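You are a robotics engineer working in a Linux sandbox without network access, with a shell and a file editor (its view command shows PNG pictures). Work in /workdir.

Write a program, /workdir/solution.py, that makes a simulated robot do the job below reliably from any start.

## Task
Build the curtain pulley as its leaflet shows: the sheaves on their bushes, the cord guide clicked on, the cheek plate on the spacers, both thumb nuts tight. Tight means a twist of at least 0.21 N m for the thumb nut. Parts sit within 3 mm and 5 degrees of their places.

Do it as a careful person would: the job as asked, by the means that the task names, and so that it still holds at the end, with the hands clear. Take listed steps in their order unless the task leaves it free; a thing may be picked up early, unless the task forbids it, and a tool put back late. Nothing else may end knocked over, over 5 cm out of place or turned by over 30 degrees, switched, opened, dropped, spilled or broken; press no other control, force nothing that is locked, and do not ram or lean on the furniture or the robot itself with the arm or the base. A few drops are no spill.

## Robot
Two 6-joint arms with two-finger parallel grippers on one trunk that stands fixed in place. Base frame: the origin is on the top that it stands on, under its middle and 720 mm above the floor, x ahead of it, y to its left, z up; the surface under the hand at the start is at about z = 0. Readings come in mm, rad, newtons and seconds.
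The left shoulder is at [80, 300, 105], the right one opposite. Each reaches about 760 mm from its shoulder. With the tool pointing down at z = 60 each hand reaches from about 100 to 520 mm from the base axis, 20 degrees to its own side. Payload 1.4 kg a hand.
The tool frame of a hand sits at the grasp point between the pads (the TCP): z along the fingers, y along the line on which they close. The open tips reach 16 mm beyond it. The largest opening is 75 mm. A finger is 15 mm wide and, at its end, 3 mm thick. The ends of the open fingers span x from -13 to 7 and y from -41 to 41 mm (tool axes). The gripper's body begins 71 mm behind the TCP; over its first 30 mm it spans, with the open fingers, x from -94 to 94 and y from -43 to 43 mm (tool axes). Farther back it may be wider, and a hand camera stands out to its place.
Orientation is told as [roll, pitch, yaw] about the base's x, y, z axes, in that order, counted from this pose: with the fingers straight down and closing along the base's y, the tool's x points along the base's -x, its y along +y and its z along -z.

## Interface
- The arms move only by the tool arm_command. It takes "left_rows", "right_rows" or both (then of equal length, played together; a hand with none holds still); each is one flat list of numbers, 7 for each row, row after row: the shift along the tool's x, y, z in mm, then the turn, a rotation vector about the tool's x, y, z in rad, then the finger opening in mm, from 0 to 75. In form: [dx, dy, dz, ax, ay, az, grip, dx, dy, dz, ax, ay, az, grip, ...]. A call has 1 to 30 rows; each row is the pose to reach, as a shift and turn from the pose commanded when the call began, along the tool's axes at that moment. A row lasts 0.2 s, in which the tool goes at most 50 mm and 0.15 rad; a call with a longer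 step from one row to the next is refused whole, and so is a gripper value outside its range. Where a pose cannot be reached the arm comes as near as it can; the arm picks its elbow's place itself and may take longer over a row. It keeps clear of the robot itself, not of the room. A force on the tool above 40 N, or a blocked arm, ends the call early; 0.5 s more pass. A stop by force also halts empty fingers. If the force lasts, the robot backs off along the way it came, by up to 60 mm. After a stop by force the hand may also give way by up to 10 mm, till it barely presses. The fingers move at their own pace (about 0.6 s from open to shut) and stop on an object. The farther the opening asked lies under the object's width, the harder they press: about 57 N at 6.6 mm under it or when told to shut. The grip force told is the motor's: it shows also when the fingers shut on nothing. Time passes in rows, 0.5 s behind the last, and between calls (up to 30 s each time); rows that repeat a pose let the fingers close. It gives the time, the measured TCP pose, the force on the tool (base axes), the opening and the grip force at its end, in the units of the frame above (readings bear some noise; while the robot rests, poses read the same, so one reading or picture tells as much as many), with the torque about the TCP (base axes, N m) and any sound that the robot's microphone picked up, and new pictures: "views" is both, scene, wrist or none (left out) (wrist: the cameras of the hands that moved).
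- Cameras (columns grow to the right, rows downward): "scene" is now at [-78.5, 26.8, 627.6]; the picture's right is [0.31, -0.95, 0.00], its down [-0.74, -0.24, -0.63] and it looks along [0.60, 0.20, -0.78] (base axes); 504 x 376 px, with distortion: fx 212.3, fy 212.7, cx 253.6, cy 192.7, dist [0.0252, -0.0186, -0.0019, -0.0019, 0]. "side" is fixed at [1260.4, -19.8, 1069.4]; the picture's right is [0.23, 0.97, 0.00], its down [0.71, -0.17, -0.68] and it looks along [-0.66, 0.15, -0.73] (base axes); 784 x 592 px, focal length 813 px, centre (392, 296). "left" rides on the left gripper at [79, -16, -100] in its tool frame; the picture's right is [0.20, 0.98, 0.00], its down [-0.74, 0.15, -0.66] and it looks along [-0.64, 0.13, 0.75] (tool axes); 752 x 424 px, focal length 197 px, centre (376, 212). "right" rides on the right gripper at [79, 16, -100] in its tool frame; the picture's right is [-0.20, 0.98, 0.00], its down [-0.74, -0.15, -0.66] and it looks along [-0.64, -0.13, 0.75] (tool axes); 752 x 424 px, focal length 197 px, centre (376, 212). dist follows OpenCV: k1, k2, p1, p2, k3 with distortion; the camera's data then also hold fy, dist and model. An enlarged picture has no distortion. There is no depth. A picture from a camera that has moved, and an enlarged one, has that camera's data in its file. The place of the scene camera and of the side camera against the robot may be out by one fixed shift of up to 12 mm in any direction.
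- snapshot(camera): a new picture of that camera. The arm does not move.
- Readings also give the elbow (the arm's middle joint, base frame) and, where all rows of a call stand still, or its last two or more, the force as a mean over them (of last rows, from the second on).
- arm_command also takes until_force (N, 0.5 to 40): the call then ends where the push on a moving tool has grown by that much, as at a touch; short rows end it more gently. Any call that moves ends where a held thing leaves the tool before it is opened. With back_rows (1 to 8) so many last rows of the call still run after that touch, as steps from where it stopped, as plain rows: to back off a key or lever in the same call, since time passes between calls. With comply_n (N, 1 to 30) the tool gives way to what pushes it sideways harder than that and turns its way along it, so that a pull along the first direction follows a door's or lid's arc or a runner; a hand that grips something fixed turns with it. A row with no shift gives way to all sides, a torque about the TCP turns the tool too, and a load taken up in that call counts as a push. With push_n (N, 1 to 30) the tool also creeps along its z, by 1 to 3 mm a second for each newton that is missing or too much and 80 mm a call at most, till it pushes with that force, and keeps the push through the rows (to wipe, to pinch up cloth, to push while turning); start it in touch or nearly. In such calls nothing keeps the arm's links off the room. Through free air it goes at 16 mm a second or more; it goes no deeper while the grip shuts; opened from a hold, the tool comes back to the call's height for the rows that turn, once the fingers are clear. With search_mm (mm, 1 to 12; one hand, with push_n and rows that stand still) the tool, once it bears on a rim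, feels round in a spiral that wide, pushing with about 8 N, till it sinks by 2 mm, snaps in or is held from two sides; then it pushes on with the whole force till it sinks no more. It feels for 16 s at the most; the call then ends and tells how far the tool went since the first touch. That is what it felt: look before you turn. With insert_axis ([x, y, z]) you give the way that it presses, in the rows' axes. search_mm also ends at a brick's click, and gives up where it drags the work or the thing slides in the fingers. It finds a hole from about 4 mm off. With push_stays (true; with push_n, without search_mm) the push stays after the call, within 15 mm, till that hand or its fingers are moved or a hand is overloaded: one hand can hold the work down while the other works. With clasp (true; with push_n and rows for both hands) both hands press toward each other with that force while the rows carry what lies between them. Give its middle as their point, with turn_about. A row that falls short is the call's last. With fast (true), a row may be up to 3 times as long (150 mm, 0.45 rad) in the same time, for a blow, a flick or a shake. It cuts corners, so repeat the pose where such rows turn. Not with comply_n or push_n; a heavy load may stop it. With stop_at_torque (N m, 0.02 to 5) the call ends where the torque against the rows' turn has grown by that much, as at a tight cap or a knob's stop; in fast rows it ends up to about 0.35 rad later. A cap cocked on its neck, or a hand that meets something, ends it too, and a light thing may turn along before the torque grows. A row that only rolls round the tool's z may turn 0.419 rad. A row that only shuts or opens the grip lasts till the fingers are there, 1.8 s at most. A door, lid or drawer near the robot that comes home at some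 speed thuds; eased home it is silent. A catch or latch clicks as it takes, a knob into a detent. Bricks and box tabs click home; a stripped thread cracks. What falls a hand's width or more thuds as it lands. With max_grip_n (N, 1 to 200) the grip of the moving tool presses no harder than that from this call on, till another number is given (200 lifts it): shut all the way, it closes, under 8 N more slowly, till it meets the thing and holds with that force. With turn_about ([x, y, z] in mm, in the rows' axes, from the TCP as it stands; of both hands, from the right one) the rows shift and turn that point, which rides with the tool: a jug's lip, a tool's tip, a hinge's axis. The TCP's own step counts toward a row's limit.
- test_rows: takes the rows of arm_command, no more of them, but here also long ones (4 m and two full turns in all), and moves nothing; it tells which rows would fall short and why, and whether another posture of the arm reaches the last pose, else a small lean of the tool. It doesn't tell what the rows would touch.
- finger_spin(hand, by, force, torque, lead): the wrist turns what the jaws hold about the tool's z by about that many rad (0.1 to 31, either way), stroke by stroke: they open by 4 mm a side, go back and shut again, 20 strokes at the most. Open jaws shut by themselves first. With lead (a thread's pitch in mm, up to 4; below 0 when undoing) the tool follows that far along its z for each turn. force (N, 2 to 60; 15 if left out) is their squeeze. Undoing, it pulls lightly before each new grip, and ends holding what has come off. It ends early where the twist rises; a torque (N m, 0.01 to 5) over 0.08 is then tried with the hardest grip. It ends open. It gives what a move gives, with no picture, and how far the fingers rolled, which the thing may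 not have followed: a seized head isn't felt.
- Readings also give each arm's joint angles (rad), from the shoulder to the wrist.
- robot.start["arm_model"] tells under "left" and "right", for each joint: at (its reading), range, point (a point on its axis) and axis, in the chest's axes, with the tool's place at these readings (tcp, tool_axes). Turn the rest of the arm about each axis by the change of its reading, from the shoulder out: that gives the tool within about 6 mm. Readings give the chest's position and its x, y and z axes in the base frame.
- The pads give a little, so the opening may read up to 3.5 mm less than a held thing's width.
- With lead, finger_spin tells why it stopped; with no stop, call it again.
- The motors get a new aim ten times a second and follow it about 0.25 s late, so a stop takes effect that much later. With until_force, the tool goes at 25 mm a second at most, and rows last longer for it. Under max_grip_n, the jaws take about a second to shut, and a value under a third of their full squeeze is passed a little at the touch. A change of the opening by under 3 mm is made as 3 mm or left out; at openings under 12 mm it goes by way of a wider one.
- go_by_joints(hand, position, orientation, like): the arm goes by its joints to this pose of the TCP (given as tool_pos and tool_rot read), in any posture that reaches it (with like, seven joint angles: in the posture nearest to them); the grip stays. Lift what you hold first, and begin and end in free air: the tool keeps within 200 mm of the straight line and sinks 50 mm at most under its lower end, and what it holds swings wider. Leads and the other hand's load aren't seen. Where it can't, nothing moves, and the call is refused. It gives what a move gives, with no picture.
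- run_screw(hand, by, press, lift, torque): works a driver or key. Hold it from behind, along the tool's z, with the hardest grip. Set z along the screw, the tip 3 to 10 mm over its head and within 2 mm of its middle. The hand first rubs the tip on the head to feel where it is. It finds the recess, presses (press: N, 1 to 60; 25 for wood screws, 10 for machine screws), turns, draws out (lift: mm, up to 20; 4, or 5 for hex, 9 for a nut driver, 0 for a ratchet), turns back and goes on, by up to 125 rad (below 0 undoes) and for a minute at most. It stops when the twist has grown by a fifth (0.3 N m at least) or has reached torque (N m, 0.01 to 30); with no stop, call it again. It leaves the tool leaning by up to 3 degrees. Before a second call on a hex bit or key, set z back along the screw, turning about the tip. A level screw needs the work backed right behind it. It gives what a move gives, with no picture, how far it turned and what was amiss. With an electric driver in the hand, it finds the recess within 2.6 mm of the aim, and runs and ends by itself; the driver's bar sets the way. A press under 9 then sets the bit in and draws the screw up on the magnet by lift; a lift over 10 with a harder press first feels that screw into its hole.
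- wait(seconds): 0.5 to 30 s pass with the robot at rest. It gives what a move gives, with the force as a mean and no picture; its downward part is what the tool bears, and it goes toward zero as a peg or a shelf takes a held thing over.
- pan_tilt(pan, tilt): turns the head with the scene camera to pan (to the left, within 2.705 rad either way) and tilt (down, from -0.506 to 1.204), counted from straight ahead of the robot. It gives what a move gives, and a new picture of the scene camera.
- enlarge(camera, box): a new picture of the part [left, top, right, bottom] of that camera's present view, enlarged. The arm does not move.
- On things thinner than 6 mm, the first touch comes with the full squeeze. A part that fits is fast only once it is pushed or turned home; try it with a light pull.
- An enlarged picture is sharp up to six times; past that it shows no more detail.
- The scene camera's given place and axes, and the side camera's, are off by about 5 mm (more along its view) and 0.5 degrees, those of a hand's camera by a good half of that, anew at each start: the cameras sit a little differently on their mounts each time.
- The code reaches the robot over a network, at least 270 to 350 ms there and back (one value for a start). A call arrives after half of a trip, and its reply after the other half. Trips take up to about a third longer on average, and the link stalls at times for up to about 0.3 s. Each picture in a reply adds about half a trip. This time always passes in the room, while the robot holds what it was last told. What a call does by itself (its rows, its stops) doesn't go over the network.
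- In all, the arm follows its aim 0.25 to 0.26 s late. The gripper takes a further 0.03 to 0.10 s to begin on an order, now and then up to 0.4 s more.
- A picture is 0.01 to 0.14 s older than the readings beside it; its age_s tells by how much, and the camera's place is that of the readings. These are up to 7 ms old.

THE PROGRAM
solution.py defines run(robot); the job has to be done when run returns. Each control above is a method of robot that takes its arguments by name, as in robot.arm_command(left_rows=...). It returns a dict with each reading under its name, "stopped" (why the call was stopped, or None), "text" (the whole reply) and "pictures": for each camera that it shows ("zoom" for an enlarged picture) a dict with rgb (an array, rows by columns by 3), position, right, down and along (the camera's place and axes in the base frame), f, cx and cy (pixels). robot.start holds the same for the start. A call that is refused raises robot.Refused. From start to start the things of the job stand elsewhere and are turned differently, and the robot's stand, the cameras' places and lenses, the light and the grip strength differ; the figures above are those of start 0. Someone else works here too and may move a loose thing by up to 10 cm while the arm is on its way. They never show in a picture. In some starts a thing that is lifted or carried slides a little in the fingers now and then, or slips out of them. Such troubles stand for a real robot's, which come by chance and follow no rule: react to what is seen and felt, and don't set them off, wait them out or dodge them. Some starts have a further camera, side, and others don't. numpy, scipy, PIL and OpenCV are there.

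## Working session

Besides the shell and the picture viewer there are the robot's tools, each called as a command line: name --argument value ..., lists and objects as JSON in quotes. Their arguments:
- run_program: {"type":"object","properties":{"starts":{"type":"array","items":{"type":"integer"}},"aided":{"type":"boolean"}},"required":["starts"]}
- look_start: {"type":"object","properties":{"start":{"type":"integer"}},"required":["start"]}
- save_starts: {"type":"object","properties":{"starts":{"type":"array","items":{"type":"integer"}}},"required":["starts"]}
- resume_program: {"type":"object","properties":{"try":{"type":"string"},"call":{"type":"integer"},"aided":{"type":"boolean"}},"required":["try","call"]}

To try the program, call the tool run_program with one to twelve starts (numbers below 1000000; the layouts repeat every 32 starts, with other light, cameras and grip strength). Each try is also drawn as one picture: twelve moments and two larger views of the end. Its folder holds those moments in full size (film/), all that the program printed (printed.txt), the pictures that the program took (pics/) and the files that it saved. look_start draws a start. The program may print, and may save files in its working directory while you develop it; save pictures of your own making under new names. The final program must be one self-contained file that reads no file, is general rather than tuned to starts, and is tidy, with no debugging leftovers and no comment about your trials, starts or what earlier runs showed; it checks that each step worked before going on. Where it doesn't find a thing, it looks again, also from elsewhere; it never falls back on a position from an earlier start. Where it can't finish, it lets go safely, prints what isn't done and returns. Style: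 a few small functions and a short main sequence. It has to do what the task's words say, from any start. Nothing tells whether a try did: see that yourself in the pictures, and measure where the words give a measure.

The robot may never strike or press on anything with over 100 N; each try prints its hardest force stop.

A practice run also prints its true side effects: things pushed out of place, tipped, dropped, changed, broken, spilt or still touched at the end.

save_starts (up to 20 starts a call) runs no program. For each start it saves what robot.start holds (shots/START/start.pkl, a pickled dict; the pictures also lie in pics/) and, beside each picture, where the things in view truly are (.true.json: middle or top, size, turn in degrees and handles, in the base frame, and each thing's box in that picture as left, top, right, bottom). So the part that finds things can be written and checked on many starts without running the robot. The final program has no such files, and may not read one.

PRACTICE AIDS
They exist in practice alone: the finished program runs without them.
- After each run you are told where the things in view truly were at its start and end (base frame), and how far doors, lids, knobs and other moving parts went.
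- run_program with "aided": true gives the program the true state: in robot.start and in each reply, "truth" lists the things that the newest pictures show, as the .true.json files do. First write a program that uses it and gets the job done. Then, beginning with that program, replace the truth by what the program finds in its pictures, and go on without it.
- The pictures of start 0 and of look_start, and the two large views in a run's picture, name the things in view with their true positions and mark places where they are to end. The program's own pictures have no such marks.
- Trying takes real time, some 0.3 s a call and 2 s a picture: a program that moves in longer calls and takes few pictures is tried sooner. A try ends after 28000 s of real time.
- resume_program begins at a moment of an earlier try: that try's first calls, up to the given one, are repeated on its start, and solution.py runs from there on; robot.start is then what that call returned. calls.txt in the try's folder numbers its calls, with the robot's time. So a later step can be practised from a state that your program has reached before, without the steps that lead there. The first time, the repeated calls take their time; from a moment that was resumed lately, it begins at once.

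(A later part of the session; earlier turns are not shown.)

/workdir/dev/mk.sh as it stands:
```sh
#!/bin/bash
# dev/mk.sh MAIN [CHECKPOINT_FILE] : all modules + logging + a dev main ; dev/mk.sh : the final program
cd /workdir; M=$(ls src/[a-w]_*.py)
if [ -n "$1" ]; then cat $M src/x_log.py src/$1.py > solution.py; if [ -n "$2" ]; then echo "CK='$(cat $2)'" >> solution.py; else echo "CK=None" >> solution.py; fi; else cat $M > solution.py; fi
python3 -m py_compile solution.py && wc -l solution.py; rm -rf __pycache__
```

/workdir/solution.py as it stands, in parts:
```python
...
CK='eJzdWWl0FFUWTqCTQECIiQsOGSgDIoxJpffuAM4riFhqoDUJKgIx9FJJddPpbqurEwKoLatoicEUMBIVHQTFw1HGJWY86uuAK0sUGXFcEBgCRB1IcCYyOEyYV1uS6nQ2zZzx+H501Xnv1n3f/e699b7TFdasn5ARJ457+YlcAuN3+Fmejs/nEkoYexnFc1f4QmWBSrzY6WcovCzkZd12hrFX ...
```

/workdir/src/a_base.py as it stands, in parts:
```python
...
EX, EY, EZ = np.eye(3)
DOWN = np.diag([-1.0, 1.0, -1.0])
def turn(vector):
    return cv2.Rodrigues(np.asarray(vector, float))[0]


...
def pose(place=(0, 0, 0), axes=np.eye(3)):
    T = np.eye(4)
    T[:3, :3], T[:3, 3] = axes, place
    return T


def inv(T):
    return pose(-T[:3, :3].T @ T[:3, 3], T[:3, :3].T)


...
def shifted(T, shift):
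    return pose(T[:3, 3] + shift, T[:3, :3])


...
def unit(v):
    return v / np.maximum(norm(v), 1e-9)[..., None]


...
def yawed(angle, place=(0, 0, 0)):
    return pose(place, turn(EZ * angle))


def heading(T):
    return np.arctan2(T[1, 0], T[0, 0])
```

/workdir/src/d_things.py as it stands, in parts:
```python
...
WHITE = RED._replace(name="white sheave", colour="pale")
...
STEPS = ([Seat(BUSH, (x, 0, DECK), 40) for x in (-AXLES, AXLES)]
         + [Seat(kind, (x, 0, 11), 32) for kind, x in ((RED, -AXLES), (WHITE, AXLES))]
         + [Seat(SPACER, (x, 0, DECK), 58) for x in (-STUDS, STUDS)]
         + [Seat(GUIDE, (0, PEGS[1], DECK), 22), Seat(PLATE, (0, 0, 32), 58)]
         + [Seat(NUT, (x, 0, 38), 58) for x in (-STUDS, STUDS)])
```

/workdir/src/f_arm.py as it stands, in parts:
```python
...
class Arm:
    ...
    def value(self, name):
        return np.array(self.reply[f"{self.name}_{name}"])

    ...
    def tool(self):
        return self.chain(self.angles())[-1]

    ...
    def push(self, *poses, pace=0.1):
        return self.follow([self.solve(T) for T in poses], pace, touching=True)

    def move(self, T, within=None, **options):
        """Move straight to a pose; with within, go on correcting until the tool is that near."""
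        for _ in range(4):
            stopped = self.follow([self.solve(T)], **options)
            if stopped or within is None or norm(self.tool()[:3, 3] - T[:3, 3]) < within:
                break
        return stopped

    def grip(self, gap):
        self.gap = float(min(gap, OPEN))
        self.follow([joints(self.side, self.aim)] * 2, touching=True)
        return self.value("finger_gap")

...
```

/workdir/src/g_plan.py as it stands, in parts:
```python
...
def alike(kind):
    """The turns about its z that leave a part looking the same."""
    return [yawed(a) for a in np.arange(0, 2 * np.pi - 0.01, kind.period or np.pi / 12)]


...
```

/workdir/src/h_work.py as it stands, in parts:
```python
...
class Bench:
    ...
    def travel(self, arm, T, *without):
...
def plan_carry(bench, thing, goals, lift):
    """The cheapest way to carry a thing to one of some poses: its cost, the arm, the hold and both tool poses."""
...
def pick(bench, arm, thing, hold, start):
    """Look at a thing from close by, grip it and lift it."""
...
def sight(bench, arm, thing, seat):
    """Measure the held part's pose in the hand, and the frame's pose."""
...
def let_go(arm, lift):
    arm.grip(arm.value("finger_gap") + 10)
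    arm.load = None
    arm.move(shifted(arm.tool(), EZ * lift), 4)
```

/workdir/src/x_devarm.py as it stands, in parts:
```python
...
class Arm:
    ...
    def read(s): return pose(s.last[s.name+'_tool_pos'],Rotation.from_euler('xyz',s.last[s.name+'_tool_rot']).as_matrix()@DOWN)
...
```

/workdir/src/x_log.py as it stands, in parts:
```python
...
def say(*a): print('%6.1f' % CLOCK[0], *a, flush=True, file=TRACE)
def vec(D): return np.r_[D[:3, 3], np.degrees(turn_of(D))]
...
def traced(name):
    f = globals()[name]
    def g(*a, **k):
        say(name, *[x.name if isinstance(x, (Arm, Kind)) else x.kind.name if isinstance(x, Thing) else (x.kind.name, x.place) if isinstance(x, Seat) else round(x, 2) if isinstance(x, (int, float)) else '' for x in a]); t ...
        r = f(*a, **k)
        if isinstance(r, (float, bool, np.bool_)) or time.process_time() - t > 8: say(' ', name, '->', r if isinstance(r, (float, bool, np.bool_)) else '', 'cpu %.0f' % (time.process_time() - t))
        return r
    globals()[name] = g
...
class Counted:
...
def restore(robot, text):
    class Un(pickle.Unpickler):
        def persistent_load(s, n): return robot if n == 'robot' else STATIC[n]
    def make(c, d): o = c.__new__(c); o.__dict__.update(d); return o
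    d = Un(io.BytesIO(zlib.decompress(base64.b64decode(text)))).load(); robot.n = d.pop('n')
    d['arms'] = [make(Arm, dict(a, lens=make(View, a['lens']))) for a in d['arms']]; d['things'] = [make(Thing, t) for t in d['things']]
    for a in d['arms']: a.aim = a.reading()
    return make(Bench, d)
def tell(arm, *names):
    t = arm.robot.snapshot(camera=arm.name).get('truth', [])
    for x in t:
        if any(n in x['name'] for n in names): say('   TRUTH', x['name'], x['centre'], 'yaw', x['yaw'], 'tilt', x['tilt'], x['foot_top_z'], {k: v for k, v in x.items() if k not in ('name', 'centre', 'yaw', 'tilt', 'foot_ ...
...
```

View /workdir/dev/s.png

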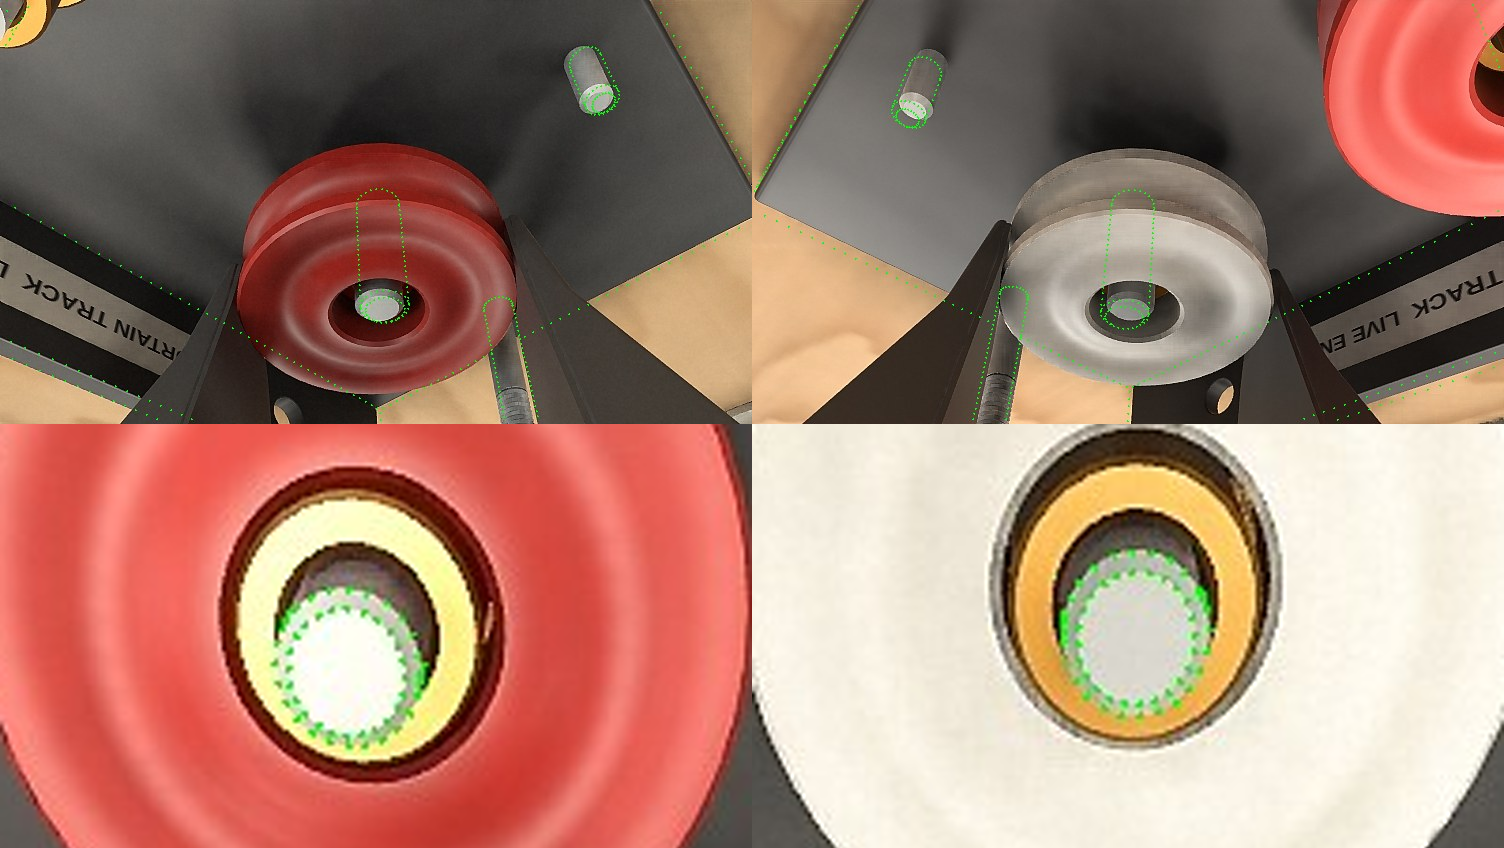

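```bash
cd /workdir && cat > src/x_t1.py <<'E'
for n in ('tune','pick','insert','press','let_go','feel'): traced(n)
def run(robot):
    robot=Counted(robot); bench=restore(robot,CK)
    for seat in STEPS[2:4]:
        goals=[bench.frame@pose(seat.place)@S for S in alike(seat.kind)]
        plans=[(plan_carry(bench,t,goals,seat.entry-seat.place[2]+16),t) for t in bench.things if t.kind is seat.kind and not t.seat]
        (cost,arm,hold,start,end),thing=min(plans,key=lambda p:p[0][0]); say('plan',seat.kind.name,cost)
        pick(bench,arm,thing,hold,start)
        local = inv(bench.frame) @ end @ arm.load[1]; local=yawed(heading(local),seat.place); drop=21
        bench.travel(arm, bench.frame @ shifted(local, EZ * (drop + 16)) @ inv(arm.load[1]), thing)
        def at(x,z,tilt,u): return pose(rim[:3,3]+u*x+EZ*z,turn(np.cross(EZ,u)*tilt)@rim[:3,:3])@H
        def way(a): return np.array([np.cos(a),np.sin(a),0])
        for rep in range(3):
            for height in (8,4):
                rim=sight(bench,arm,thing,seat)@shifted(local,EZ*drop); H=inv(arm.load[1])
                arm.move(shifted(rim,EZ*height)@H,1.0)
            u=unit(arm.tool()[:3,1]*(1,1,0))*(1 if rep%2 else -1)
            arm.move(at(2,3,0.1,u),1.0)
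            arm.push(at(2,-6,0.1,u),at(-7,-6,0.1,u),at(-4,-6,0.03,u),at(0,-7,0,u),pace=0.04); tell(arm,seat.kind.name)
            say('MODE',['straight','cone','circle'][rep])
            for z in (-11,-15,-19,-23,-27,-31):
                A=np.arange(1,9)*np.pi/4
                if rep==0: arm.push(at(0,z,0,u),pace=0.02)
                if rep==1: arm.push(*[at(0,z+4-a*2/np.pi,.04,way(a)) for a in A],at(0,z,0,u),pace=1)
                if rep==2: arm.push(*[at(5,z+4-a*2/np.pi,0,way(a)) for a in A],at(0,z,0,u),pace=1)
                tell(arm,seat.kind.name)
            if rep<2: arm.push(at(0,22,0,u)); tell(arm,seat.kind.name,'bush')
        arm.push(arm.tool()); arm.grip(62); tell(arm,seat.kind.name)
        let_go(arm,40); tell(arm,seat.kind.name)
        thing.seat,thing.stance,thing.rest=seat,bench.frame,pose(seat.place)
E
dev/mk.sh x_t1 runs/014_start1/ck_117*; cat > dev/tr.sh <<'E'
#!/bin/bash
# compact trace of the newest run (or $1); $2 = grep -v pattern
d=${1:-$(ls -d /workdir/runs/*/ | tail -1)}
cut -c1-190 $d/trace.txt | sed 's/  */ /g; s/ wheel//; s/ {}//; s/\[ /[/g; s/\.0,/,/g; s/\.0\]/]/g' | grep -v "${2:-XXXX}"; tail -5 $d/printed.txt
E
chmod +x dev/tr.sh
```

```text
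1053 solution.py
```

resume_program --try "014_start1" --call 117 --aided true

```text
start 1: the program crashed; ended at 318 s after 76 calls; force stops 0; side effects: cp sheave1 is still touched; picture: runs/017_start1/film.png
truly, at the start (base frame, mm): bronze bush middle [400.0, -181.0, 12.0], turned -150.0 degrees; red sheave wheel middle [491.0, -238.0, 9.0], turned -179.0 degrees; spacer sleeve middle [252.0, 368.0, 12.0], turned 77.0 degrees; bronze bush middle [208.0, -73.0, 12.0], turned -90.0 degrees; white sheave wheel middle [329.0, 215.0, 9.0], turned -19.0 degrees; spacer sleeve middle [256.0, 43.0, 12.0], turned 79.0 degrees; cheek plate middle [473.0, 244.0, 19.0], turned -71.0 degrees; thumb nut middle [311.0, 296.0, 9.0], turned 111.0 degrees; thumb nut middle [496.0, -115.0, 9.0], turned 20.0 degrees; cord guide middle [246.0, -288.0, 9.0], turned 141.0 degrees; batten rest middle [473.0, 244.0, 8.0], turned -71.0 degrees; pulley frame middle [359.0, -30.0, 29.0], turned -90.0 degrees; curtain pulley leaflet middle [640.0, 9.0, 133.0], turned -90.0 degrees
truly, at the end (base frame, mm): bronze bush middle [361.0, -71.0, 20.0], turned -30.0 degrees; red sheave wheel middle [360.0, 11.0, 26.0], turned -121.0 degrees; spacer sleeve middle [252.0, 368.0, 12.0], turned 77.0 degrees; bronze bush middle [360.0, 11.0, 20.0], turned -165.0 degrees; white sheave wheel middle [329.0, 215.0, 9.0], turned -19.0 degrees; spacer sleeve middle [256.0, 43.0, 12.0], turned 79.0 degrees; cheek plate middle [473.0, 244.0, 19.0], turned -71.0 degrees; thumb nut middle [311.0, 296.0, 9.0], turned 111.0 degrees; thumb nut middle [496.0, -115.0, 9.0], turned 20.0 degrees; cord guide middle [246.0, -288.0, 9.0], turned 141.0 degrees; pulley frame middle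 [359.0, -30.0, 29.0], turned -90.0 degrees; batten rest middle [473.0, 244.0, 8.0], turned -71.0 degrees; curtain pulley leaflet middle [640.0, 9.0, 133.0], turned -90.0 degrees
Traceback (most recent call last):
  File "solution.py", line 1037, in run
    rim=sight(bench,arm,thing,seat)@shifted(local,EZ*drop); H=inv(arm.load[1])
        ~~~~~^^^^^^^^^^^^^^^^^^^^^^
  File "solution.py", line 858, in sight
    raise Failure("the frame is not where it was")
<run_path>.Failure: the frame is not where it was
```

```bash
cd /workdir && dev/tr.sh "" " fit \|move" | sed 's/push \[[^]]*\] //; s/TRUTH//; s/yaw [-0-9.]*//' | awk '/off/{if(p)print p; p=$0; next} {if(p){$1=""; print p $0; p=""} else print}' | head -90
```

```text
 0.0 plan red sheave 3.765851249346841
 0.0 pick right red sheave 
 227.2 grip 55.8 53.2
 249.2 off [-1.6 1. 4.1] [0.5 0.5 -0.1] F [-0.4 -0.9 0.4] red sheave [359, 11, 38] tilt 1 [28, 48]
 249.2 MODE straight
 251.5 off [-1.5 1.1 7.3] [0.6 0.5 -0.1] F [2. 1.7 3.8] red sheave [359, 11, 38] tilt 1 [28, 47]
 253.9 off [-1.3 0.9 10.8] [0.8 0.2 -0.1] F [0.2 0.2 3.6] red sheave [359, 12, 37] tilt 1 [27, 47]
 256.2 off [-1.3 0.9 14.7] [0.9 0.1 -0.1] F [0.9 0.8 6.3] red sheave [359, 12, 37] tilt 1 [27, 47]
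 258.6 off [-1.2 1.1 17.7] [1.1 -0.1 -0.2] F [-0.8 0.3 6.3] red sheave [359, 12, 36] tilt 2 [26, 46]
 261.0 off [-1.3 1.5 21. ] [1.3 -0.4 -0.1] F [0.1 -0.1 7.6] red sheave [360, 12, 36] tilt 2 [26, 46]
 263.3 off [-1.3 1.5 24.2] [1.3 -0.4 -0.1] F [0.7 0.8 10. ] red sheave [360, 12, 35] tilt 2 [25, 45]
 267.1 off [-0.4 1.3 -4.9] [0.2 0.6 -0.2] F [0.3 -0.7 -1.2] bronze bush [361, -71, 20] tilt 0 [8, 32]
 267.1  red sheave [360, 12, 58]  tilt 1 [48, 67]
 267.1  bronze bush [360, 11, 43]  tilt 1 [31, 55]
 287.5 off [0.4 -0.6 3.1] [-0.5 -0.9 -0.1] F [-0.4 1. -1.1] red sheave [360, 11, 38] tilt 1 [28, 47]
 287.5 MODE cone
 290.7 off [-0.4 0. 5. ] [-0.1 -0.1 0.2] F [1.5 1.7 1. ] red sheave [360, 11, 35] tilt 0 [26, 44]
 293.9 off [-0.8 0.4 9.1] [0.1 -0.3 -0. ] F [3.9 3.7 1.2] red sheave [360, 11, 35] tilt 0 [26, 44]
 297.0 off [-0.6 -0.1 12.5] [0.7 -0.8 0. ] F [1.4 0.7 3.5] red sheave [360, 11, 35] tilt 1 [25, 45]
 300.2 off [-1.1 0.4 16.2] [0.7 -0.7 0. ] F [2.2 3.2 5.4] red sheave [360, 11, 35] tilt 1 [25, 45]
 303.4 off [-0.9 0. 19.2] [0.7 -0.7 -0.1] F [1. 0.6 4.4] red sheave [360, 11, 34] tilt 1 [24, 44]
 306.6 off [-0.7 0.2 22.1] [1.1 -0.9 -0. ] F [0.7 1.4 5.6] red sheave [360, 11, 33] tilt 2 [23, 43]
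 310.3 off [-0.3 -1. 1.7] [-0.2 0.2 -0.2] F [-3.7 -3.5 -2.7] bronze bush [361, -71, 20] tilt 0 [8, 32]
 310.3  red sheave [358, 9, 66]  tilt 0 [57, 75]
 310.3  bronze bush [358, 8, 53]  tilt 3 [40, 65]
    rim=sight(bench,arm,thing,seat)@shifted(local,EZ*drop); H=inv(arm.load[1])
        ~~~~~^^^^^^^^^^^^^^^^^^^^^^
  File "solution.py", line 858, in sight
    raise Failure("the frame is not where it was")
<run_path>.Failure: the frame is not where it was
```

```bash
cd /workdir && grep bronze runs/016_start1/trace.txt | sed 's/  */ /g' | cut -c1-90 | head -14; cat > src/x_t1.py <<'E'
for n in ('tune','pick','insert','press','let_go','feel'): traced(n)
def run(robot):
    robot=Counted(robot); bench=restore(robot,CK)
    for seat in STEPS[2:4]:
        goals=[bench.frame@pose(seat.place)@S for S in alike(seat.kind)]
        plans=[(plan_carry(bench,t,goals,seat.entry-seat.place[2]+16),t) for t in bench.things if t.kind is seat.kind and not t.seat]
        (cost,arm,hold,start,end),thing=min(plans,key=lambda p:p[0][0]); say('plan',seat.kind.name,cost)
        pick(bench,arm,thing,hold,start)
        local = inv(bench.frame) @ end @ arm.load[1]; local=yawed(heading(local)+(0.13 if seat.kind is WHITE else 0),seat.place); drop=21
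        bench.travel(arm, bench.frame @ shifted(local, EZ * (drop + 16)) @ inv(arm.load[1]), thing)
        def at(x,z,tilt,u): return pose(rim[:3,3]+u*x+EZ*z,turn(np.cross(EZ,u)*tilt)@rim[:3,:3])@H
        for height in (8,4):
            rim=sight(bench,arm,thing,seat)@shifted(local,EZ*drop); H=inv(arm.load[1])
            arm.move(shifted(rim,EZ*height)@H,1.0)
        u=unit(arm.tool()[:3,1]*(1,1,0))
        arm.move(at(2,3,0.1,u),1.0)
        arm.push(at(2,-6,0.1,u),at(-7,-6,0.1,u),at(-4,-6,0.03,u),at(0,-7,0,u),pace=0.04); tell(arm,seat.kind.name)
        arm.push(arm.tool()); arm.grip(66); tell(arm,seat.kind.name)
        top=pose(rim[:3,3]+EZ*(14+15.3),turn(EZ*heading(arm.tool()@DOWN))@DOWN)@pose((1,0,0))
        arm.move(shifted(arm.tool(),EZ*30)); arm.grip(23); arm.move(shifted(top,EZ*5),1)
        for z in range(-4,-75,-7):
            arm.push(shifted(top,EZ*z)); tell(arm,seat.kind.name)
            if arm.value('contact_force')[2]>28: break
        arm.push(arm.tool()); let_go(arm,40); tell(arm,seat.kind.name,'bush')
        thing.seat,thing.stance,thing.rest=seat,bench.frame,pose(seat.place)
E
dev/mk.sh x_t1 runs/014_start1/ck_117*; cat > dev/tp.sh <<'E'
#!/bin/bash
/workdir/dev/tr.sh "" " fit \|move" | sed 's/push \[[^]]*\] //; s/TRUTH//' | awk '/off/{if(p)print p; p=$0; next} {if(p){$1=""; print p $0; p=""} else print}'
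E
chmod +x dev/tp.sh
```

```text
 255.3 TRUTH bronze bush [361.0, -71.0, 20.0] yaw -30.0 tilt 0 [8.0, 32.0] {}
 255.3 TRUTH bronze bush [360.0, 11.0, 34.0] yaw -165.0 tilt 1 [22.0, 46.0] {}
 276.3 TRUTH bronze bush [361.0, -71.0, 20.0] yaw -30.0 tilt 0 [8.0, 32.0] {}
 276.3 TRUTH bronze bush [360.0, 11.0, 37.0] yaw -165.0 tilt 3 [24.0, 49.0] {}
 300.4 TRUTH bronze bush [361.0, -71.0, 20.0] yaw -30.0 tilt 0 [8.0, 32.0] {}
 300.4 TRUTH bronze bush [361.0, 11.0, 31.0] yaw -165.0 tilt 0 [19.0, 43.0] {}
 375.5 TRUTH bronze bush [361.0, -71.0, 20.0] yaw -30.0 tilt 0 [8.0, 32.0] {}
 375.5 TRUTH bronze bush [360.0, 11.0, 20.0] yaw -166.0 tilt 0 [8.0, 32.0] {}
 398.5 TRUTH bronze bush [361.0, -71.0, 20.0] yaw -30.0 tilt 0 [8.0, 32.0] {}
 398.5 TRUTH bronze bush [360.0, 11.0, 20.0] yaw -166.0 tilt 0 [8.0, 32.0] {}
 419.4 TRUTH bronze bush [360.0, -71.0, 38.0] yaw -30.0 tilt 2 [26.0, 51.0] {}
 419.4 TRUTH bronze bush [360.0, 11.0, 20.0] yaw -166.0 tilt 0 [8.0, 32.0] {}
1048 solution.py
```

resume_program --try "014_start1" --call 117 --aided true

```text
start 1: the program crashed; ended at 255 s after 29 calls; force stops 0; side effects: none; picture: runs/018_start1/film.png
truly, at the start (base frame, mm): bronze bush middle [400.0, -181.0, 12.0], turned -150.0 degrees; red sheave wheel middle [491.0, -238.0, 9.0], turned -179.0 degrees; spacer sleeve middle [252.0, 368.0, 12.0], turned 77.0 degrees; bronze bush middle [208.0, -73.0, 12.0], turned -90.0 degrees; white sheave wheel middle [329.0, 215.0, 9.0], turned -19.0 degrees; spacer sleeve middle [256.0, 43.0, 12.0], turned 79.0 degrees; cheek plate middle [473.0, 244.0, 19.0], turned -71.0 degrees; thumb nut middle [311.0, 296.0, 9.0], turned 111.0 degrees; thumb nut middle [496.0, -115.0, 9.0], turned 20.0 degrees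; cord guide middle [246.0, -288.0, 9.0], turned 141.0 degrees; batten rest middle [473.0, 244.0, 8.0], turned -71.0 degrees; pulley frame middle [359.0, -30.0, 29.0], turned -90.0 degrees; curtain pulley leaflet middle [640.0, 9.0, 133.0], turned -90.0 degrees
truly, at the end (base frame, mm): bronze bush middle [361.0, -71.0, 20.0], turned -30.0 degrees; red sheave wheel middle [361.0, 11.0, 39.0], turned -120.0 degrees; spacer sleeve middle [252.0, 368.0, 12.0], turned 77.0 degrees; bronze bush middle [361.0, 11.0, 20.0], turned -165.0 degrees; white sheave wheel middle [329.0, 215.0, 9.0], turned -19.0 degrees; spacer sleeve middle [256.0, 43.0, 12.0], turned 79.0 degrees; cheek plate middle [473.0, 244.0, 19.0], turned -71.0 degrees; thumb nut middle [311.0, 296.0, 9.0], turned 111.0 degrees; thumb nut middle [496.0, -115.0, 9.0], turned 20.0 degrees; cord guide middle [246.0, -288.0, 9.0], turned 141.0 degrees; pulley frame middle [359.0, -30.0, 29.0], turned -90.0 degrees; batten rest middle [473.0, 244.0, 8.0], turned -71.0 degrees; curtain pulley leaflet middle [640.0, 9.0, 133.0], turned -90.0 degrees
Traceback (most recent call last):
  File "solution.py", line 1041, in run
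    top=pose(rim[:3,3]+EZ*(14+15.3),turn(EZ*heading(arm.tool()@DOWN))@DOWN)@pose((1,0,0))
                                                    ~~~~~~~~~~^~~~~
ValueError: matmul: Input operand 1 has a mismatch in its core dimension 0, with gufunc signature (n?,k),(k,m?)->(n?,m?) (size 3 is different from 4)
```

```bash
cd /workdir && dev/tp.sh
```

```text
 0.0 plan red sheave 3.765851249346841
 0.0 pick right red sheave 
 227.6 grip 55.8 53.3
 251.6 off [0.3 0.5 4.8] [-0.2 -1.2 -0. ] F [-1.5 -1.6 -0.6] red sheave [361, 11, 39] yaw -120.0 tilt 1 [29, 49]
 253.3 off [-0.2 0.4 0.8] [-0.1 -0.4 -0. ] F [3.3 3. -0.5] red sheave [361, 11, 39] yaw -120.0 tilt 1 [29, 49]
  File "solution.py", line 1041, in run
    top=pose(rim[:3,3]+EZ*(14+15.3),turn(EZ*heading(arm.tool()@DOWN))@DOWN)@pose((1,0,0))
                                                    ~~~~~~~~~~^~~~~
ValueError: matmul: Input operand 1 has a mismatch in its core dimension 0, with gufunc signature (n?,k),(k,m?)->(n?,m?) (size 3 is different from 4)
```

```bash
cd /workdir && sed -i 's/heading(arm.tool()@DOWN)/heading(arm.tool()[:3,:3]@DOWN)/' src/x_t1.py && dev/mk.sh x_t1 runs/014_start1/ck_117*
```

```text
1048 solution.py
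```

resume_program --try "014_start1" --call 117 --aided true

```text
start 1: the program ran to its end; ended at 378 s after 126 calls; force stops 0; side effects: none; picture: runs/019_start1/film.png
truly, at the start (base frame, mm): bronze bush middle [400.0, -181.0, 12.0], turned -150.0 degrees; red sheave wheel middle [491.0, -238.0, 9.0], turned -179.0 degrees; spacer sleeve middle [252.0, 368.0, 12.0], turned 77.0 degrees; bronze bush middle [208.0, -73.0, 12.0], turned -90.0 degrees; white sheave wheel middle [329.0, 215.0, 9.0], turned -19.0 degrees; spacer sleeve middle [256.0, 43.0, 12.0], turned 79.0 degrees; cheek plate middle [473.0, 244.0, 19.0], turned -71.0 degrees; thumb nut middle [311.0, 296.0, 9.0], turned 111.0 degrees; thumb nut middle [496.0, -115.0, 9.0], turned 20.0 degrees; cord guide middle [246.0, -288.0, 9.0], turned 141.0 degrees; batten rest middle [473.0, 244.0, 8.0], turned -71.0 degrees; pulley frame middle [359.0, -30.0, 29.0], turned -90.0 degrees; curtain pulley leaflet middle [640.0, 9.0, 133.0], turned -90.0 degrees
truly, at the end (base frame, mm): bronze bush middle [360.0, -71.0, 20.0], turned -27.0 degrees; red sheave wheel middle [360.0, 11.0, 21.0], turned -120.0 degrees; spacer sleeve middle [252.0, 368.0, 12.0], turned 77.0 degrees; bronze bush middle [360.0, 11.0, 20.0], turned -166.0 degrees; white sheave wheel middle [360.0, -71.0, 28.0], turned -59.0 degrees; spacer sleeve middle [256.0, 43.0, 12.0], turned 79.0 degrees; cheek plate middle [473.0, 244.0, 19.0], turned -71.0 degrees; thumb nut middle [311.0, 296.0, 9.0], turned 111.0 degrees; thumb nut middle [496.0, -115.0, 9.0], turned 20.0 degrees; cord guide middle [246.0, -288.0, 9.0], turned 141.0 degrees; pulley frame middle [359.0, -30.0, 29.0], turned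 -90.0 degrees; curtain pulley leaflet middle [640.0, 9.0, 133.0], turned -90.0 degrees; batten rest middle [473.0, 244.0, 8.0], turned -71.0 degrees
```

```bash
cd /workdir && dev/tp.sh
```

```text
 0.0 plan red sheave 3.765851249346841
 0.0 pick right red sheave 
 228.5 grip 56.0 53.2
 250.6 off [0.9 0. 4.5] [-0.2 -0.9 -0.1] F [-1.5 -0.7 0.7] red sheave [361, 11, 39] yaw -120.0 tilt 1 [29, 48]
 252.3 off [-0.6 0.3 0.5] [-0.2 -0.2 0.1] F [-0.8 -1.9 -1.1] red sheave [360, 11, 38] yaw -120.0 tilt 3 [28, 49]
 259.7 TEXT right hand out of reach, approached as far as the arm can: row 1 (row 1: joint 4 at its end (1 is at the shoulder); short by 3.0 mm and 0.035 rad)
 261.9 TEXT right hand out of reach, approached as far as the arm can: row 1 (row 1: joint 4 at its end (1 is at the shoulder); short by 4.0 mm and 0.017 rad)
 263.2 off [-2.2 -2.2 4.2] [1.2 -1.3 -0.1] F [-2.5 -3.4 -0.3] red sheave [360, 11, 38] yaw -120.0 tilt 2 [28, 48]
 265.0 off [-1.5 -3.4 10.2] [1.5 -1.4 -0.2] F [3.3 3. 6.2] red sheave [360, 11, 37] yaw -120.0 tilt 3 [26, 47]
 266.7 off [-2.7 -2.7 16.7] [1.8 -1.8 -0.1] F [0.9 0.8 6. ] red sheave [360, 11, 37] yaw -120.0 tilt 3 [26, 48]
 268.5 off [-2.8 -2.5 22.6] [1.9 -2. -0.1] F [0.4 0.1 9.2] red sheave [360, 11, 36] yaw -120.0 tilt 4 [25, 47]
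 270.3 off [-3.3 -2.7 28. ] [2.2 -2.3 -0.1] F [0.9 0.9 10.9] red sheave [360, 11, 35] yaw -120.0 tilt 4 [23, 46]
 272.1 off [-3.2 -2.8 33.8] [2.2 -2.3 -0.1] F [-0.5 0.3 13.2] red sheave [360, 11, 34] yaw -120.0 tilt 4 [22, 45]
 273.9 off [-3.3 -2.9 39. ] [2.3 -2.4 -0. ] F [0.3 -0.1 15.1] red sheave [360, 11, 32] yaw -120.0 tilt 4 [20, 44]
 275.7 off [-3.5 -2.9 41.2] [2.4 -2.4 -0. ] F [1.1 0.1 15.5] red sheave [360, 11, 27] yaw -120.0 tilt 4 [16, 39]
 277.5 off [-3.4 -2.8 46.3] [2.5 -2.6 -0.1] F [0.2 -0.4 17.1] red sheave [360, 11, 26] yaw -120.0 tilt 5 [14, 38]
 279.3 off [-2.5 -3.8 50.5] [2.5 -2.6 -0.2] F [-2.3 -1.8 19. ] red sheave [360, 11, 23] yaw -120.0 tilt 5 [11, 35]
 281.0 off [-3.7 -2.6 55.6] [2.6 -2.6 0. ] F [-0.5 0.8 21.4] red sheave [360, 11, 21] yaw -120.0 tilt 4 [9, 33]
 285.0 off [-0.3 -0.9 1.6] [1.3 -1.3 -0. ] F [-0.9 -0.2 0.7] let_go right 40
 287.5  bronze bush [361, -71, 20] yaw -30.0 tilt 0 [8, 32]
 287.5  red sheave [360, 11, 21] yaw -120.0 tilt 4 [10, 32]
 287.5  bronze bush [360, 11, 20] yaw -166.0 tilt 0 [8, 32]
 287.5 plan white sheave 4.5694146974726895
 287.5 pick left white sheave 
 310.6 grip 56.0 52.7
 337.1 off [-1.3 -1.8 2.9] [-0.5 0.7 0.2] F [0.9 -1.2 1.3] white sheave [360, -72, 37] yaw -52.0 tilt 1 [28, 47]
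 339.0 off [0.2 0.2 -0.2] [0.1 0.2 0.3] F [-3.9 4.3 -2.2] white sheave [360, -72, 37] yaw -52.0 tilt 1 [27, 47]
 344.9 TEXT left hand out of reach, approached as far as the arm can: row 2 (row 2: joint 4 at its end (1 is at the shoulder); short by 14.0 mm and 0.087 rad)
 345.9 TEXT left hand out of reach, approached as far as the arm can: row 1 (row 1: joint 4 at its end (1 is at the shoulder); short by 6.0 mm and 0.052 rad)
 349.4 off [-17.3 18.9 -1.5] [-1.5 -1. -0.1] F [-3.7 3.9 -0.1] white sheave [359, -71, 37] yaw -52.0 tilt 10 [23, 50]
 351.1 off [-17.1 18.8 1.9] [-1.1 -0.7 -0.1] F [-3.4 5.4 0.6] white sheave [359, -70, 34] yaw -53.0 tilt 14 [18, 50]
 352.9 off [-16.8 19.2 8.4] [-1. -0.7 0. ] F [-1.8 3.4 2.8] white sheave [359, -70, 34] yaw -53.0 tilt 15 [18, 50]
 354.6 off [-17.4 18.6 14.9] [-0.8 -0.6 -0.1] F [-3. 4. 5.1] white sheave [359, -70, 34] yaw -53.0 tilt 15 [18, 50]
 356.5 off [-16.9 19.1 21.5] [-0.8 -0.5 0. ] F [-5. 5.8 6.3] white sheave [359, -70, 34] yaw -53.0 tilt 16 [18, 50]
 358.3 off [-16.8 18.9 28. ] [-0.6 -0.5 0. ] F [-2.7 4. 8.2] white sheave [359, -70, 34] yaw -53.0 tilt 16 [18, 50]
 360.1 off [-17.3 18.8 34.5] [-0.5 -0.3 0. ] F [-2.7 3. 10.8] white sheave [359, -70, 34] yaw -53.0 tilt 17 [17, 51]
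 361.8 off [-17.6 19.5 41.1] [-0.4 -0.2 0. ] F [-2. 2.3 13.2] white sheave [359, -69, 34] yaw -53.0 tilt 17 [17, 51]
 363.6 off [-18.1 19.7 47.8] [-0.1 0. 0. ] F [-2.9 5.5 14.3] white sheave [358, -69, 34] yaw -53.0 tilt 18 [17, 52]
 365.3 off [-18.2 19.6 54.2] [-0.1 0. 0. ] F [-4. 4.7 15.3] white sheave [358, -69, 34] yaw -53.0 tilt 19 [17, 52]
 367.1 off [-18.4 19.3 60.9] [-0. 0.1 0. ] F [-2.8 3.8 17.6] white sheave [358, -69, 34] yaw -53.0 tilt 19 [17, 52]
 371.5 off [-0.3 1.6 3. ] [-1.3 -1.1 -0.1] F [-0.3 1.7 0.5] let_go left 40
 374.0 TEXT left hand out of reach, approached as far as the arm can: row 1 (row 1: joint 4 at its end (1 is at the shoulder); short by 20.0 mm and 0.0 rad)
 375.0 TEXT left hand out of reach, approached as far as the arm can: row 1 (row 1: joint 4 at its end (1 is at the shoulder); short by 23.0 mm and 0.0 rad)
 376.0 TEXT left hand out of reach, approached as far as the arm can: row 1 (row 1: joint 4 at its end (1 is at the shoulder); short by 20.0 mm and 0.0 rad)
 377.1 TEXT left hand out of reach, approached as far as the arm can: row 1 (row 1: joint 4 at its end (1 is at the shoulder); short by 16.0 mm and 0.017 rad)
 377.1  bronze bush [360, -71, 20] yaw -27.0 tilt 0 [8, 32]
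 377.1  bronze bush [360, 11, 20] yaw -166.0 tilt 0 [8, 32]
 377.1  white sheave [360, -71, 28] yaw -59.0 tilt 6 [16, 40]
```

```bash
cd /workdir && cat > src/x_t1.py <<'E'
for n in ('tune','pick','insert','press','let_go','feel'): traced(n)
def run(robot):
    robot=Counted(robot); bench=restore(robot,CK)
    for seat in STEPS[2:4]:
        goals=[bench.frame@pose(seat.place)@S for S in alike(seat.kind)]
        plans=[(plan_carry(bench,t,goals,seat.entry-seat.place[2]+16),t) for t in bench.things if t.kind is seat.kind and not t.seat]
        (cost,arm,hold,start,end),thing=min(plans,key=lambda p:p[0][0]); say('plan',seat.kind.name,cost)
        pick(bench,arm,thing,hold,start)
        local = inv(bench.frame) @ end @ arm.load[1]; local=yawed(heading(local),seat.place); drop=21
        bench.travel(arm, bench.frame @ shifted(local, EZ * (drop + 16)) @ inv(arm.load[1]), thing)
        def at(x,z,tilt,u): return pose(rim[:3,3]+u*x+EZ*z,turn(np.cross(EZ,u)*tilt)@rim[:3,:3])@H
        for height in (8,4):
            rim=sight(bench,arm,thing,seat)@shifted(local,EZ*drop); H=inv(arm.load[1])
            arm.move(shifted(rim,EZ*height)@H,1.0)
        u=unit(arm.tool()[:3,1]*(1,1,0))
        arm.move(at(2,3,0.1,u),1.0)
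        arm.push(at(2,-6,0.1,u),at(-7,-6,0.1,u),at(-4,-6,0.03,u),at(0,-7,0,u),pace=0.04); tell(arm,seat.kind.name)
        aim=at(0,-7,0,u)@inv(H)
        for k in range(11):
            part=arm.tool()@inv(H)
            aim=pose(aim[:3,3]-EZ*7,rim[:3,:3]@part[:3,:3].T@aim[:3,:3])
            if seat.kind is WHITE: arm.push(*[pose(aim[:3,3],turn(.045*np.array([np.cos(a),np.sin(a),0]))@aim[:3,:3])@H for a in np.arange(7)*np.pi/3],aim@H,pace=1)
            else: arm.push(aim@H)
            tell(arm,seat.kind.name)
            T=sight(bench,arm,thing,seat); say('   seen',vec(inv(T@local)@arm.tool()@arm.load[1]),'read',vec(inv(rim)@arm.tool()@inv(H)))
            if arm.value('contact_force')[2]>28: break
        arm.push(arm.tool()); let_go(arm,40); tell(arm,seat.kind.name)
        thing.seat,thing.stance,thing.rest=seat,bench.frame,pose(seat.place)
E
dev/mk.sh x_t1 runs/014_start1/ck_117*
```

```text
1051 solution.py
```

resume_program --try "014_start1" --call 117 --aided true

```text
start 1: the program ran to its end; ended at 395 s after 151 calls; force stops 0; side effects: none; picture: runs/020_start1/film.png
truly, at the start (base frame, mm): bronze bush middle [400.0, -181.0, 12.0], turned -150.0 degrees; red sheave wheel middle [491.0, -238.0, 9.0], turned -179.0 degrees; spacer sleeve middle [252.0, 368.0, 12.0], turned 77.0 degrees; bronze bush middle [208.0, -73.0, 12.0], turned -90.0 degrees; white sheave wheel middle [329.0, 215.0, 9.0], turned -19.0 degrees; spacer sleeve middle [256.0, 43.0, 12.0], turned 79.0 degrees; cheek plate middle [473.0, 244.0, 19.0], turned -71.0 degrees; thumb nut middle [311.0, 296.0, 9.0], turned 111.0 degrees; thumb nut middle [496.0, -115.0, 9.0], turned 20.0 degrees; cord guide middle [246.0, -288.0, 9.0], turned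 141.0 degrees; batten rest middle [473.0, 244.0, 8.0], turned -71.0 degrees; pulley frame middle [359.0, -30.0, 29.0], turned -90.0 degrees; curtain pulley leaflet middle [640.0, 9.0, 133.0], turned -90.0 degrees
truly, at the end (base frame, mm): bronze bush middle [360.0, -71.0, 20.0], turned -29.0 degrees; red sheave wheel middle [361.0, 11.0, 37.0], turned -120.0 degrees; spacer sleeve middle [252.0, 368.0, 12.0], turned 77.0 degrees; bronze bush middle [360.0, 11.0, 20.0], turned -166.0 degrees; white sheave wheel middle [360.0, -71.0, 25.0], turned -59.0 degrees; spacer sleeve middle [256.0, 43.0, 12.0], turned 79.0 degrees; cheek plate middle [473.0, 244.0, 19.0], turned -71.0 degrees; thumb nut middle [311.0, 296.0, 9.0], turned 111.0 degrees; thumb nut middle [496.0, -115.0, 9.0], turned 20.0 degrees; cord guide middle [246.0, -288.0, 9.0], turned 141.0 degrees; pulley frame middle [359.0, -30.0, 29.0], turned -90.0 degrees; curtain pulley leaflet middle [640.0, 9.0, 133.0], turned -90.0 degrees; batten rest middle [473.0, 244.0, 8.0], turned -71.0 degrees
```

```bash
cd /workdir && dev/tp.sh | sed 's/^ [0-9.]* //; s/off \[[^]]*\] \[[^]]*\] //; s/\(red\|white\) sheave //'
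```

```text
plan 3.765851249346841
pick right 
grip 56.0 53.3
F [0.8 1.7 0.7] [361, 11, 38] yaw -120.0 tilt 1 [29, 48]
F [-1.8 -0.7 2.2] [361, 11, 37] yaw -120.0 tilt 0 [28, 46]
seen [0.71 -0.32 17.06 0.14 -0.63 0.14] read [0.6 -0.99 -4.38 0.22 -0.45 0.05]
F [-1.1 -2.5 4.5] [361, 11, 37] yaw -120.0 tilt 1 [28, 46]
seen [0.76 -0.33 16.98 0.12 -0.68 0.15] read [0.86 -0.02 -4.68 0.11 -0.46 0.09]
F [-2.3 -2.6 6.7] [361, 11, 37] yaw -120.0 tilt 0 [27, 46]
seen [0.94 -0.4 16.45 0.18 -0.46 0.14] read [0.85 -0.11 -5.34 0.1 -0.29 0.08]
F [0.5 0. 11.5] [361, 11, 37] yaw -120.0 tilt 0 [27, 46]
seen [0.93 -0.41 16.44 0.15 -0.5 0.14] read [0.7 -0.44 -5.52 0.1 -0.34 0.08]
F [0.3 0.6 13.1] [361, 11, 37] yaw -120.0 tilt 0 [27, 46]
seen [0.95 -0.42 16.44 0.12 -0.59 0.15] read [0.97 0.53 -5.53 -0.01 -0.35 0.18]
F [-2.4 -3.2 15.2] [361, 11, 37] yaw -120.0 tilt 1 [27, 46]
seen [0.94 -0.42 16.47 -0.02 -0.85 -0.09] read [1.2 0.91 -6.01 -0.13 -0.71 -0.01]
F [-3.2 -5.2 16.7] [361, 12, 37] yaw -120.0 tilt 0 [27, 46]
seen [1.03 -0.53 16.43 0.07 -0.46 -0.14] read [1.19 0.54 -6.15 0.06 -0.29 -0.1 ]
F [-3.5 -4.3 18.7] [361, 12, 37] yaw -120.0 tilt 0 [27, 46]
seen [1.05 -0.57 16.39 0.12 -0.19 -0.16] read [1.22 0.12 -6.25 -0.01 -0.01 -0.23]
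F [-1.5 -2.7 22.6] [361, 12, 37] yaw -120.0 tilt 0 [27, 46]
seen [1.08 -0.61 16.39 0.08 -0.25 -0.15] read [1.47 0.59 -6.39 -0.05 -0.19 -0.12]
F [-1.8 -2.8 24.4] [361, 12, 37] yaw -120.0 tilt 0 [27, 46]
seen [1.12 -0.65 16.4 0.03 -0.23 -0.13] read [1.45 0.91 -6.63 -0.04 -0.36 -0.06]
F [-1.8 -3. 28.3] [361, 12, 37] yaw -120.0 tilt 0 [27, 46]
seen [1.13 -0.69 16.41 0.04 -0.16 -0.11] read [1.5 0.82 -6.83 -0.04 -0.36 -0.12]
F [-0.4 -2.1 -1.3] let_go right 40
 [361, 11, 37] yaw -120.0 tilt 0 [27, 46]
plan 4.5694146974726895
pick left 
grip 55.8 53.5
F [1. -2. 0.7] [360, -71, 38] yaw -59.0 tilt 0 [28, 47]
F [2.7 -5. 2.6] [360, -71, 36] yaw -59.0 tilt 1 [27, 46]
seen [0.41 -0.18 16.03 1.07 -0.01 0.13] read [0.39 -0.37 -6.79 0.95 -0.18 0.09]
F [0.5 -0.8 5.2] [360, -72, 35] yaw -59.0 tilt 0 [26, 44]
seen [0.73 -0.16 14.74 0.06 0.03 0.21] read [0.68 -0.49 -8.58 -0. -0.13 0.09]
F [0. -1.1 5.5] [360, -72, 34] yaw -59.0 tilt 1 [24, 44]
seen [0.71 -0.46 13.81 0.35 0.59 0.11] read [0.88 -0.96 -9.9 0.28 -0.7 0.01]
F [-0.3 -2.4 7.9] [360, -72, 34] yaw -59.0 tilt 1 [24, 44]
seen [0.8 -0.55 13.64 0.2 0.99 0.07] read [1.04 -1.29 -10.32 -0. -0.59 -0.04]
F [-0.2 -0.7 9.2] [360, -72, 33] yaw -59.0 tilt 2 [23, 44]
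seen [0.86 -0.4 13.2 0.44 1.95 0.09] read [1.09 -1.29 -11.18 0.28 -0.3 0.02]
F [0.1 -0.8 12. ] [360, -72, 33] yaw -59.0 tilt 2 [23, 43]
seen [0.87 -0.6 12.46 0.08 1.89 0.02] read [0.96 -1.64 -12.31 -0.17 -0.02 -0. ]
F [-1.4 0.3 12.5] [360, -72, 29] yaw -59.0 tilt 2 [19, 40]
seen [1.12 -0.33 9.25 0.46 1.88 0.15] read [1.54 -1.15 -15.59 -0. -0.19 0.08]
F [-1.6 0.7 13.9] [360, -72, 26] yaw -59.0 tilt 3 [16, 37]
seen [0.89 -0.18 6.04 0.79 2.34 0.16] read [1.31 -1.27 -18.92 0.28 -0.07 0.02]
F [-2.1 0.3 16.6] [360, -72, 26] yaw -59.0 tilt 6 [13, 38]
seen [0.11 0.1 5.73 0.86 5.9 0.12] read [1.71 -1.32 -19.98 0.28 -0.36 -0.04]
F [-0.5 1.1 18.1] [360, -71, 25] yaw -60.0 tilt 7 [13, 38]
seen [-0.29 0.11 5.36 -0.3 7.21 0.05] read [1.58 -1.6 -20.86 -0.79 -0.25 -0.18]
F [-0.8 1.2 19.3] [361, -72, 25] yaw -59.0 tilt 8 [12, 38]
seen [-0.24 0.15 5.32 0.13 7.74 0.53] read [1.89 -1.38 -21.28 -0.01 -0.3 0.31]
F [2.7 -2.7 1. ] let_go left 40
 [360, -71, 25] yaw -59.0 tilt 7 [13, 38]
```

```bash
cd /workdir && python3 - <<'E'
s=open('src/x_t1.py').read()
a=s.index("        aim=at(0,-7"); b=s.index("        arm.push(arm.tool()); let_go")
s=s[:a]+'''        def way(a): return np.array([np.cos(a),np.sin(a),0])
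        for k in range(9):
            z=(arm.tool()@inv(H))[2,3]-rim[2,3]-6
            if seat.kind is WHITE: arm.push(*[at(6,z,0,way(a)) for a in np.arange(9)*np.pi/4],at(0,z,0,u),pace=1)
            else: arm.push(*[at(x,z,0,way(k*1.2)) for x in (7,-7,7,0)],pace=.1)
            tell(arm,seat.kind.name)
            T=sight(bench,arm,thing,seat); say('   seen',vec(inv(T@local)@arm.tool()@arm.load[1]),'read',vec(inv(rim)@arm.tool()@inv(H)))
            if z<-26: break
'''+s[b:]
open('src/x_t1.py','w').write(s)
E
dev/mk.sh x_t1 runs/014_start1/ck_117*
```

```text
1050 solution.py
```

resume_program --try "014_start1" --call 117 --aided true

```text
start 1: the program ran to its end; ended at 395 s after 133 calls; force stops 0; side effects: none; picture: runs/021_start1/film.png
truly, at the start (base frame, mm): bronze bush middle [400.0, -181.0, 12.0], turned -150.0 degrees; red sheave wheel middle [491.0, -238.0, 9.0], turned -179.0 degrees; spacer sleeve middle [252.0, 368.0, 12.0], turned 77.0 degrees; bronze bush middle [208.0, -73.0, 12.0], turned -90.0 degrees; white sheave wheel middle [329.0, 215.0, 9.0], turned -19.0 degrees; spacer sleeve middle [256.0, 43.0, 12.0], turned 79.0 degrees; cheek plate middle [473.0, 244.0, 19.0], turned -71.0 degrees; thumb nut middle [311.0, 296.0, 9.0], turned 111.0 degrees; thumb nut middle [496.0, -115.0, 9.0], turned 20.0 degrees; cord guide middle [246.0, -288.0, 9.0], turned 141.0 degrees; batten rest middle [473.0, 244.0, 8.0], turned -71.0 degrees; pulley frame middle [359.0, -30.0, 29.0], turned -90.0 degrees; curtain pulley leaflet middle [640.0, 9.0, 133.0], turned -90.0 degrees
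truly, at the end (base frame, mm): bronze bush middle [360.0, -71.0, 20.0], turned -30.0 degrees; red sheave wheel middle [361.0, 11.0, 37.0], turned -120.0 degrees; spacer sleeve middle [252.0, 368.0, 12.0], turned 77.0 degrees; bronze bush middle [360.0, 11.0, 20.0], turned -166.0 degrees; white sheave wheel middle [360.0, -71.0, 36.0], turned -60.0 degrees; spacer sleeve middle [256.0, 43.0, 12.0], turned 79.0 degrees; cheek plate middle [473.0, 244.0, 19.0], turned -71.0 degrees; thumb nut middle [311.0, 296.0, 9.0], turned 111.0 degrees; thumb nut middle [496.0, -115.0, 9.0], turned 20.0 degrees; cord guide middle [246.0, -288.0, 9.0], turned 141.0 degrees; pulley frame middle [359.0, -30.0, 29.0], turned -90.0 degrees; curtain pulley leaflet middle [640.0, 9.0, 133.0], turned -90.0 degrees; batten rest middle [473.0, 244.0, 8.0], turned -71.0 degrees
```

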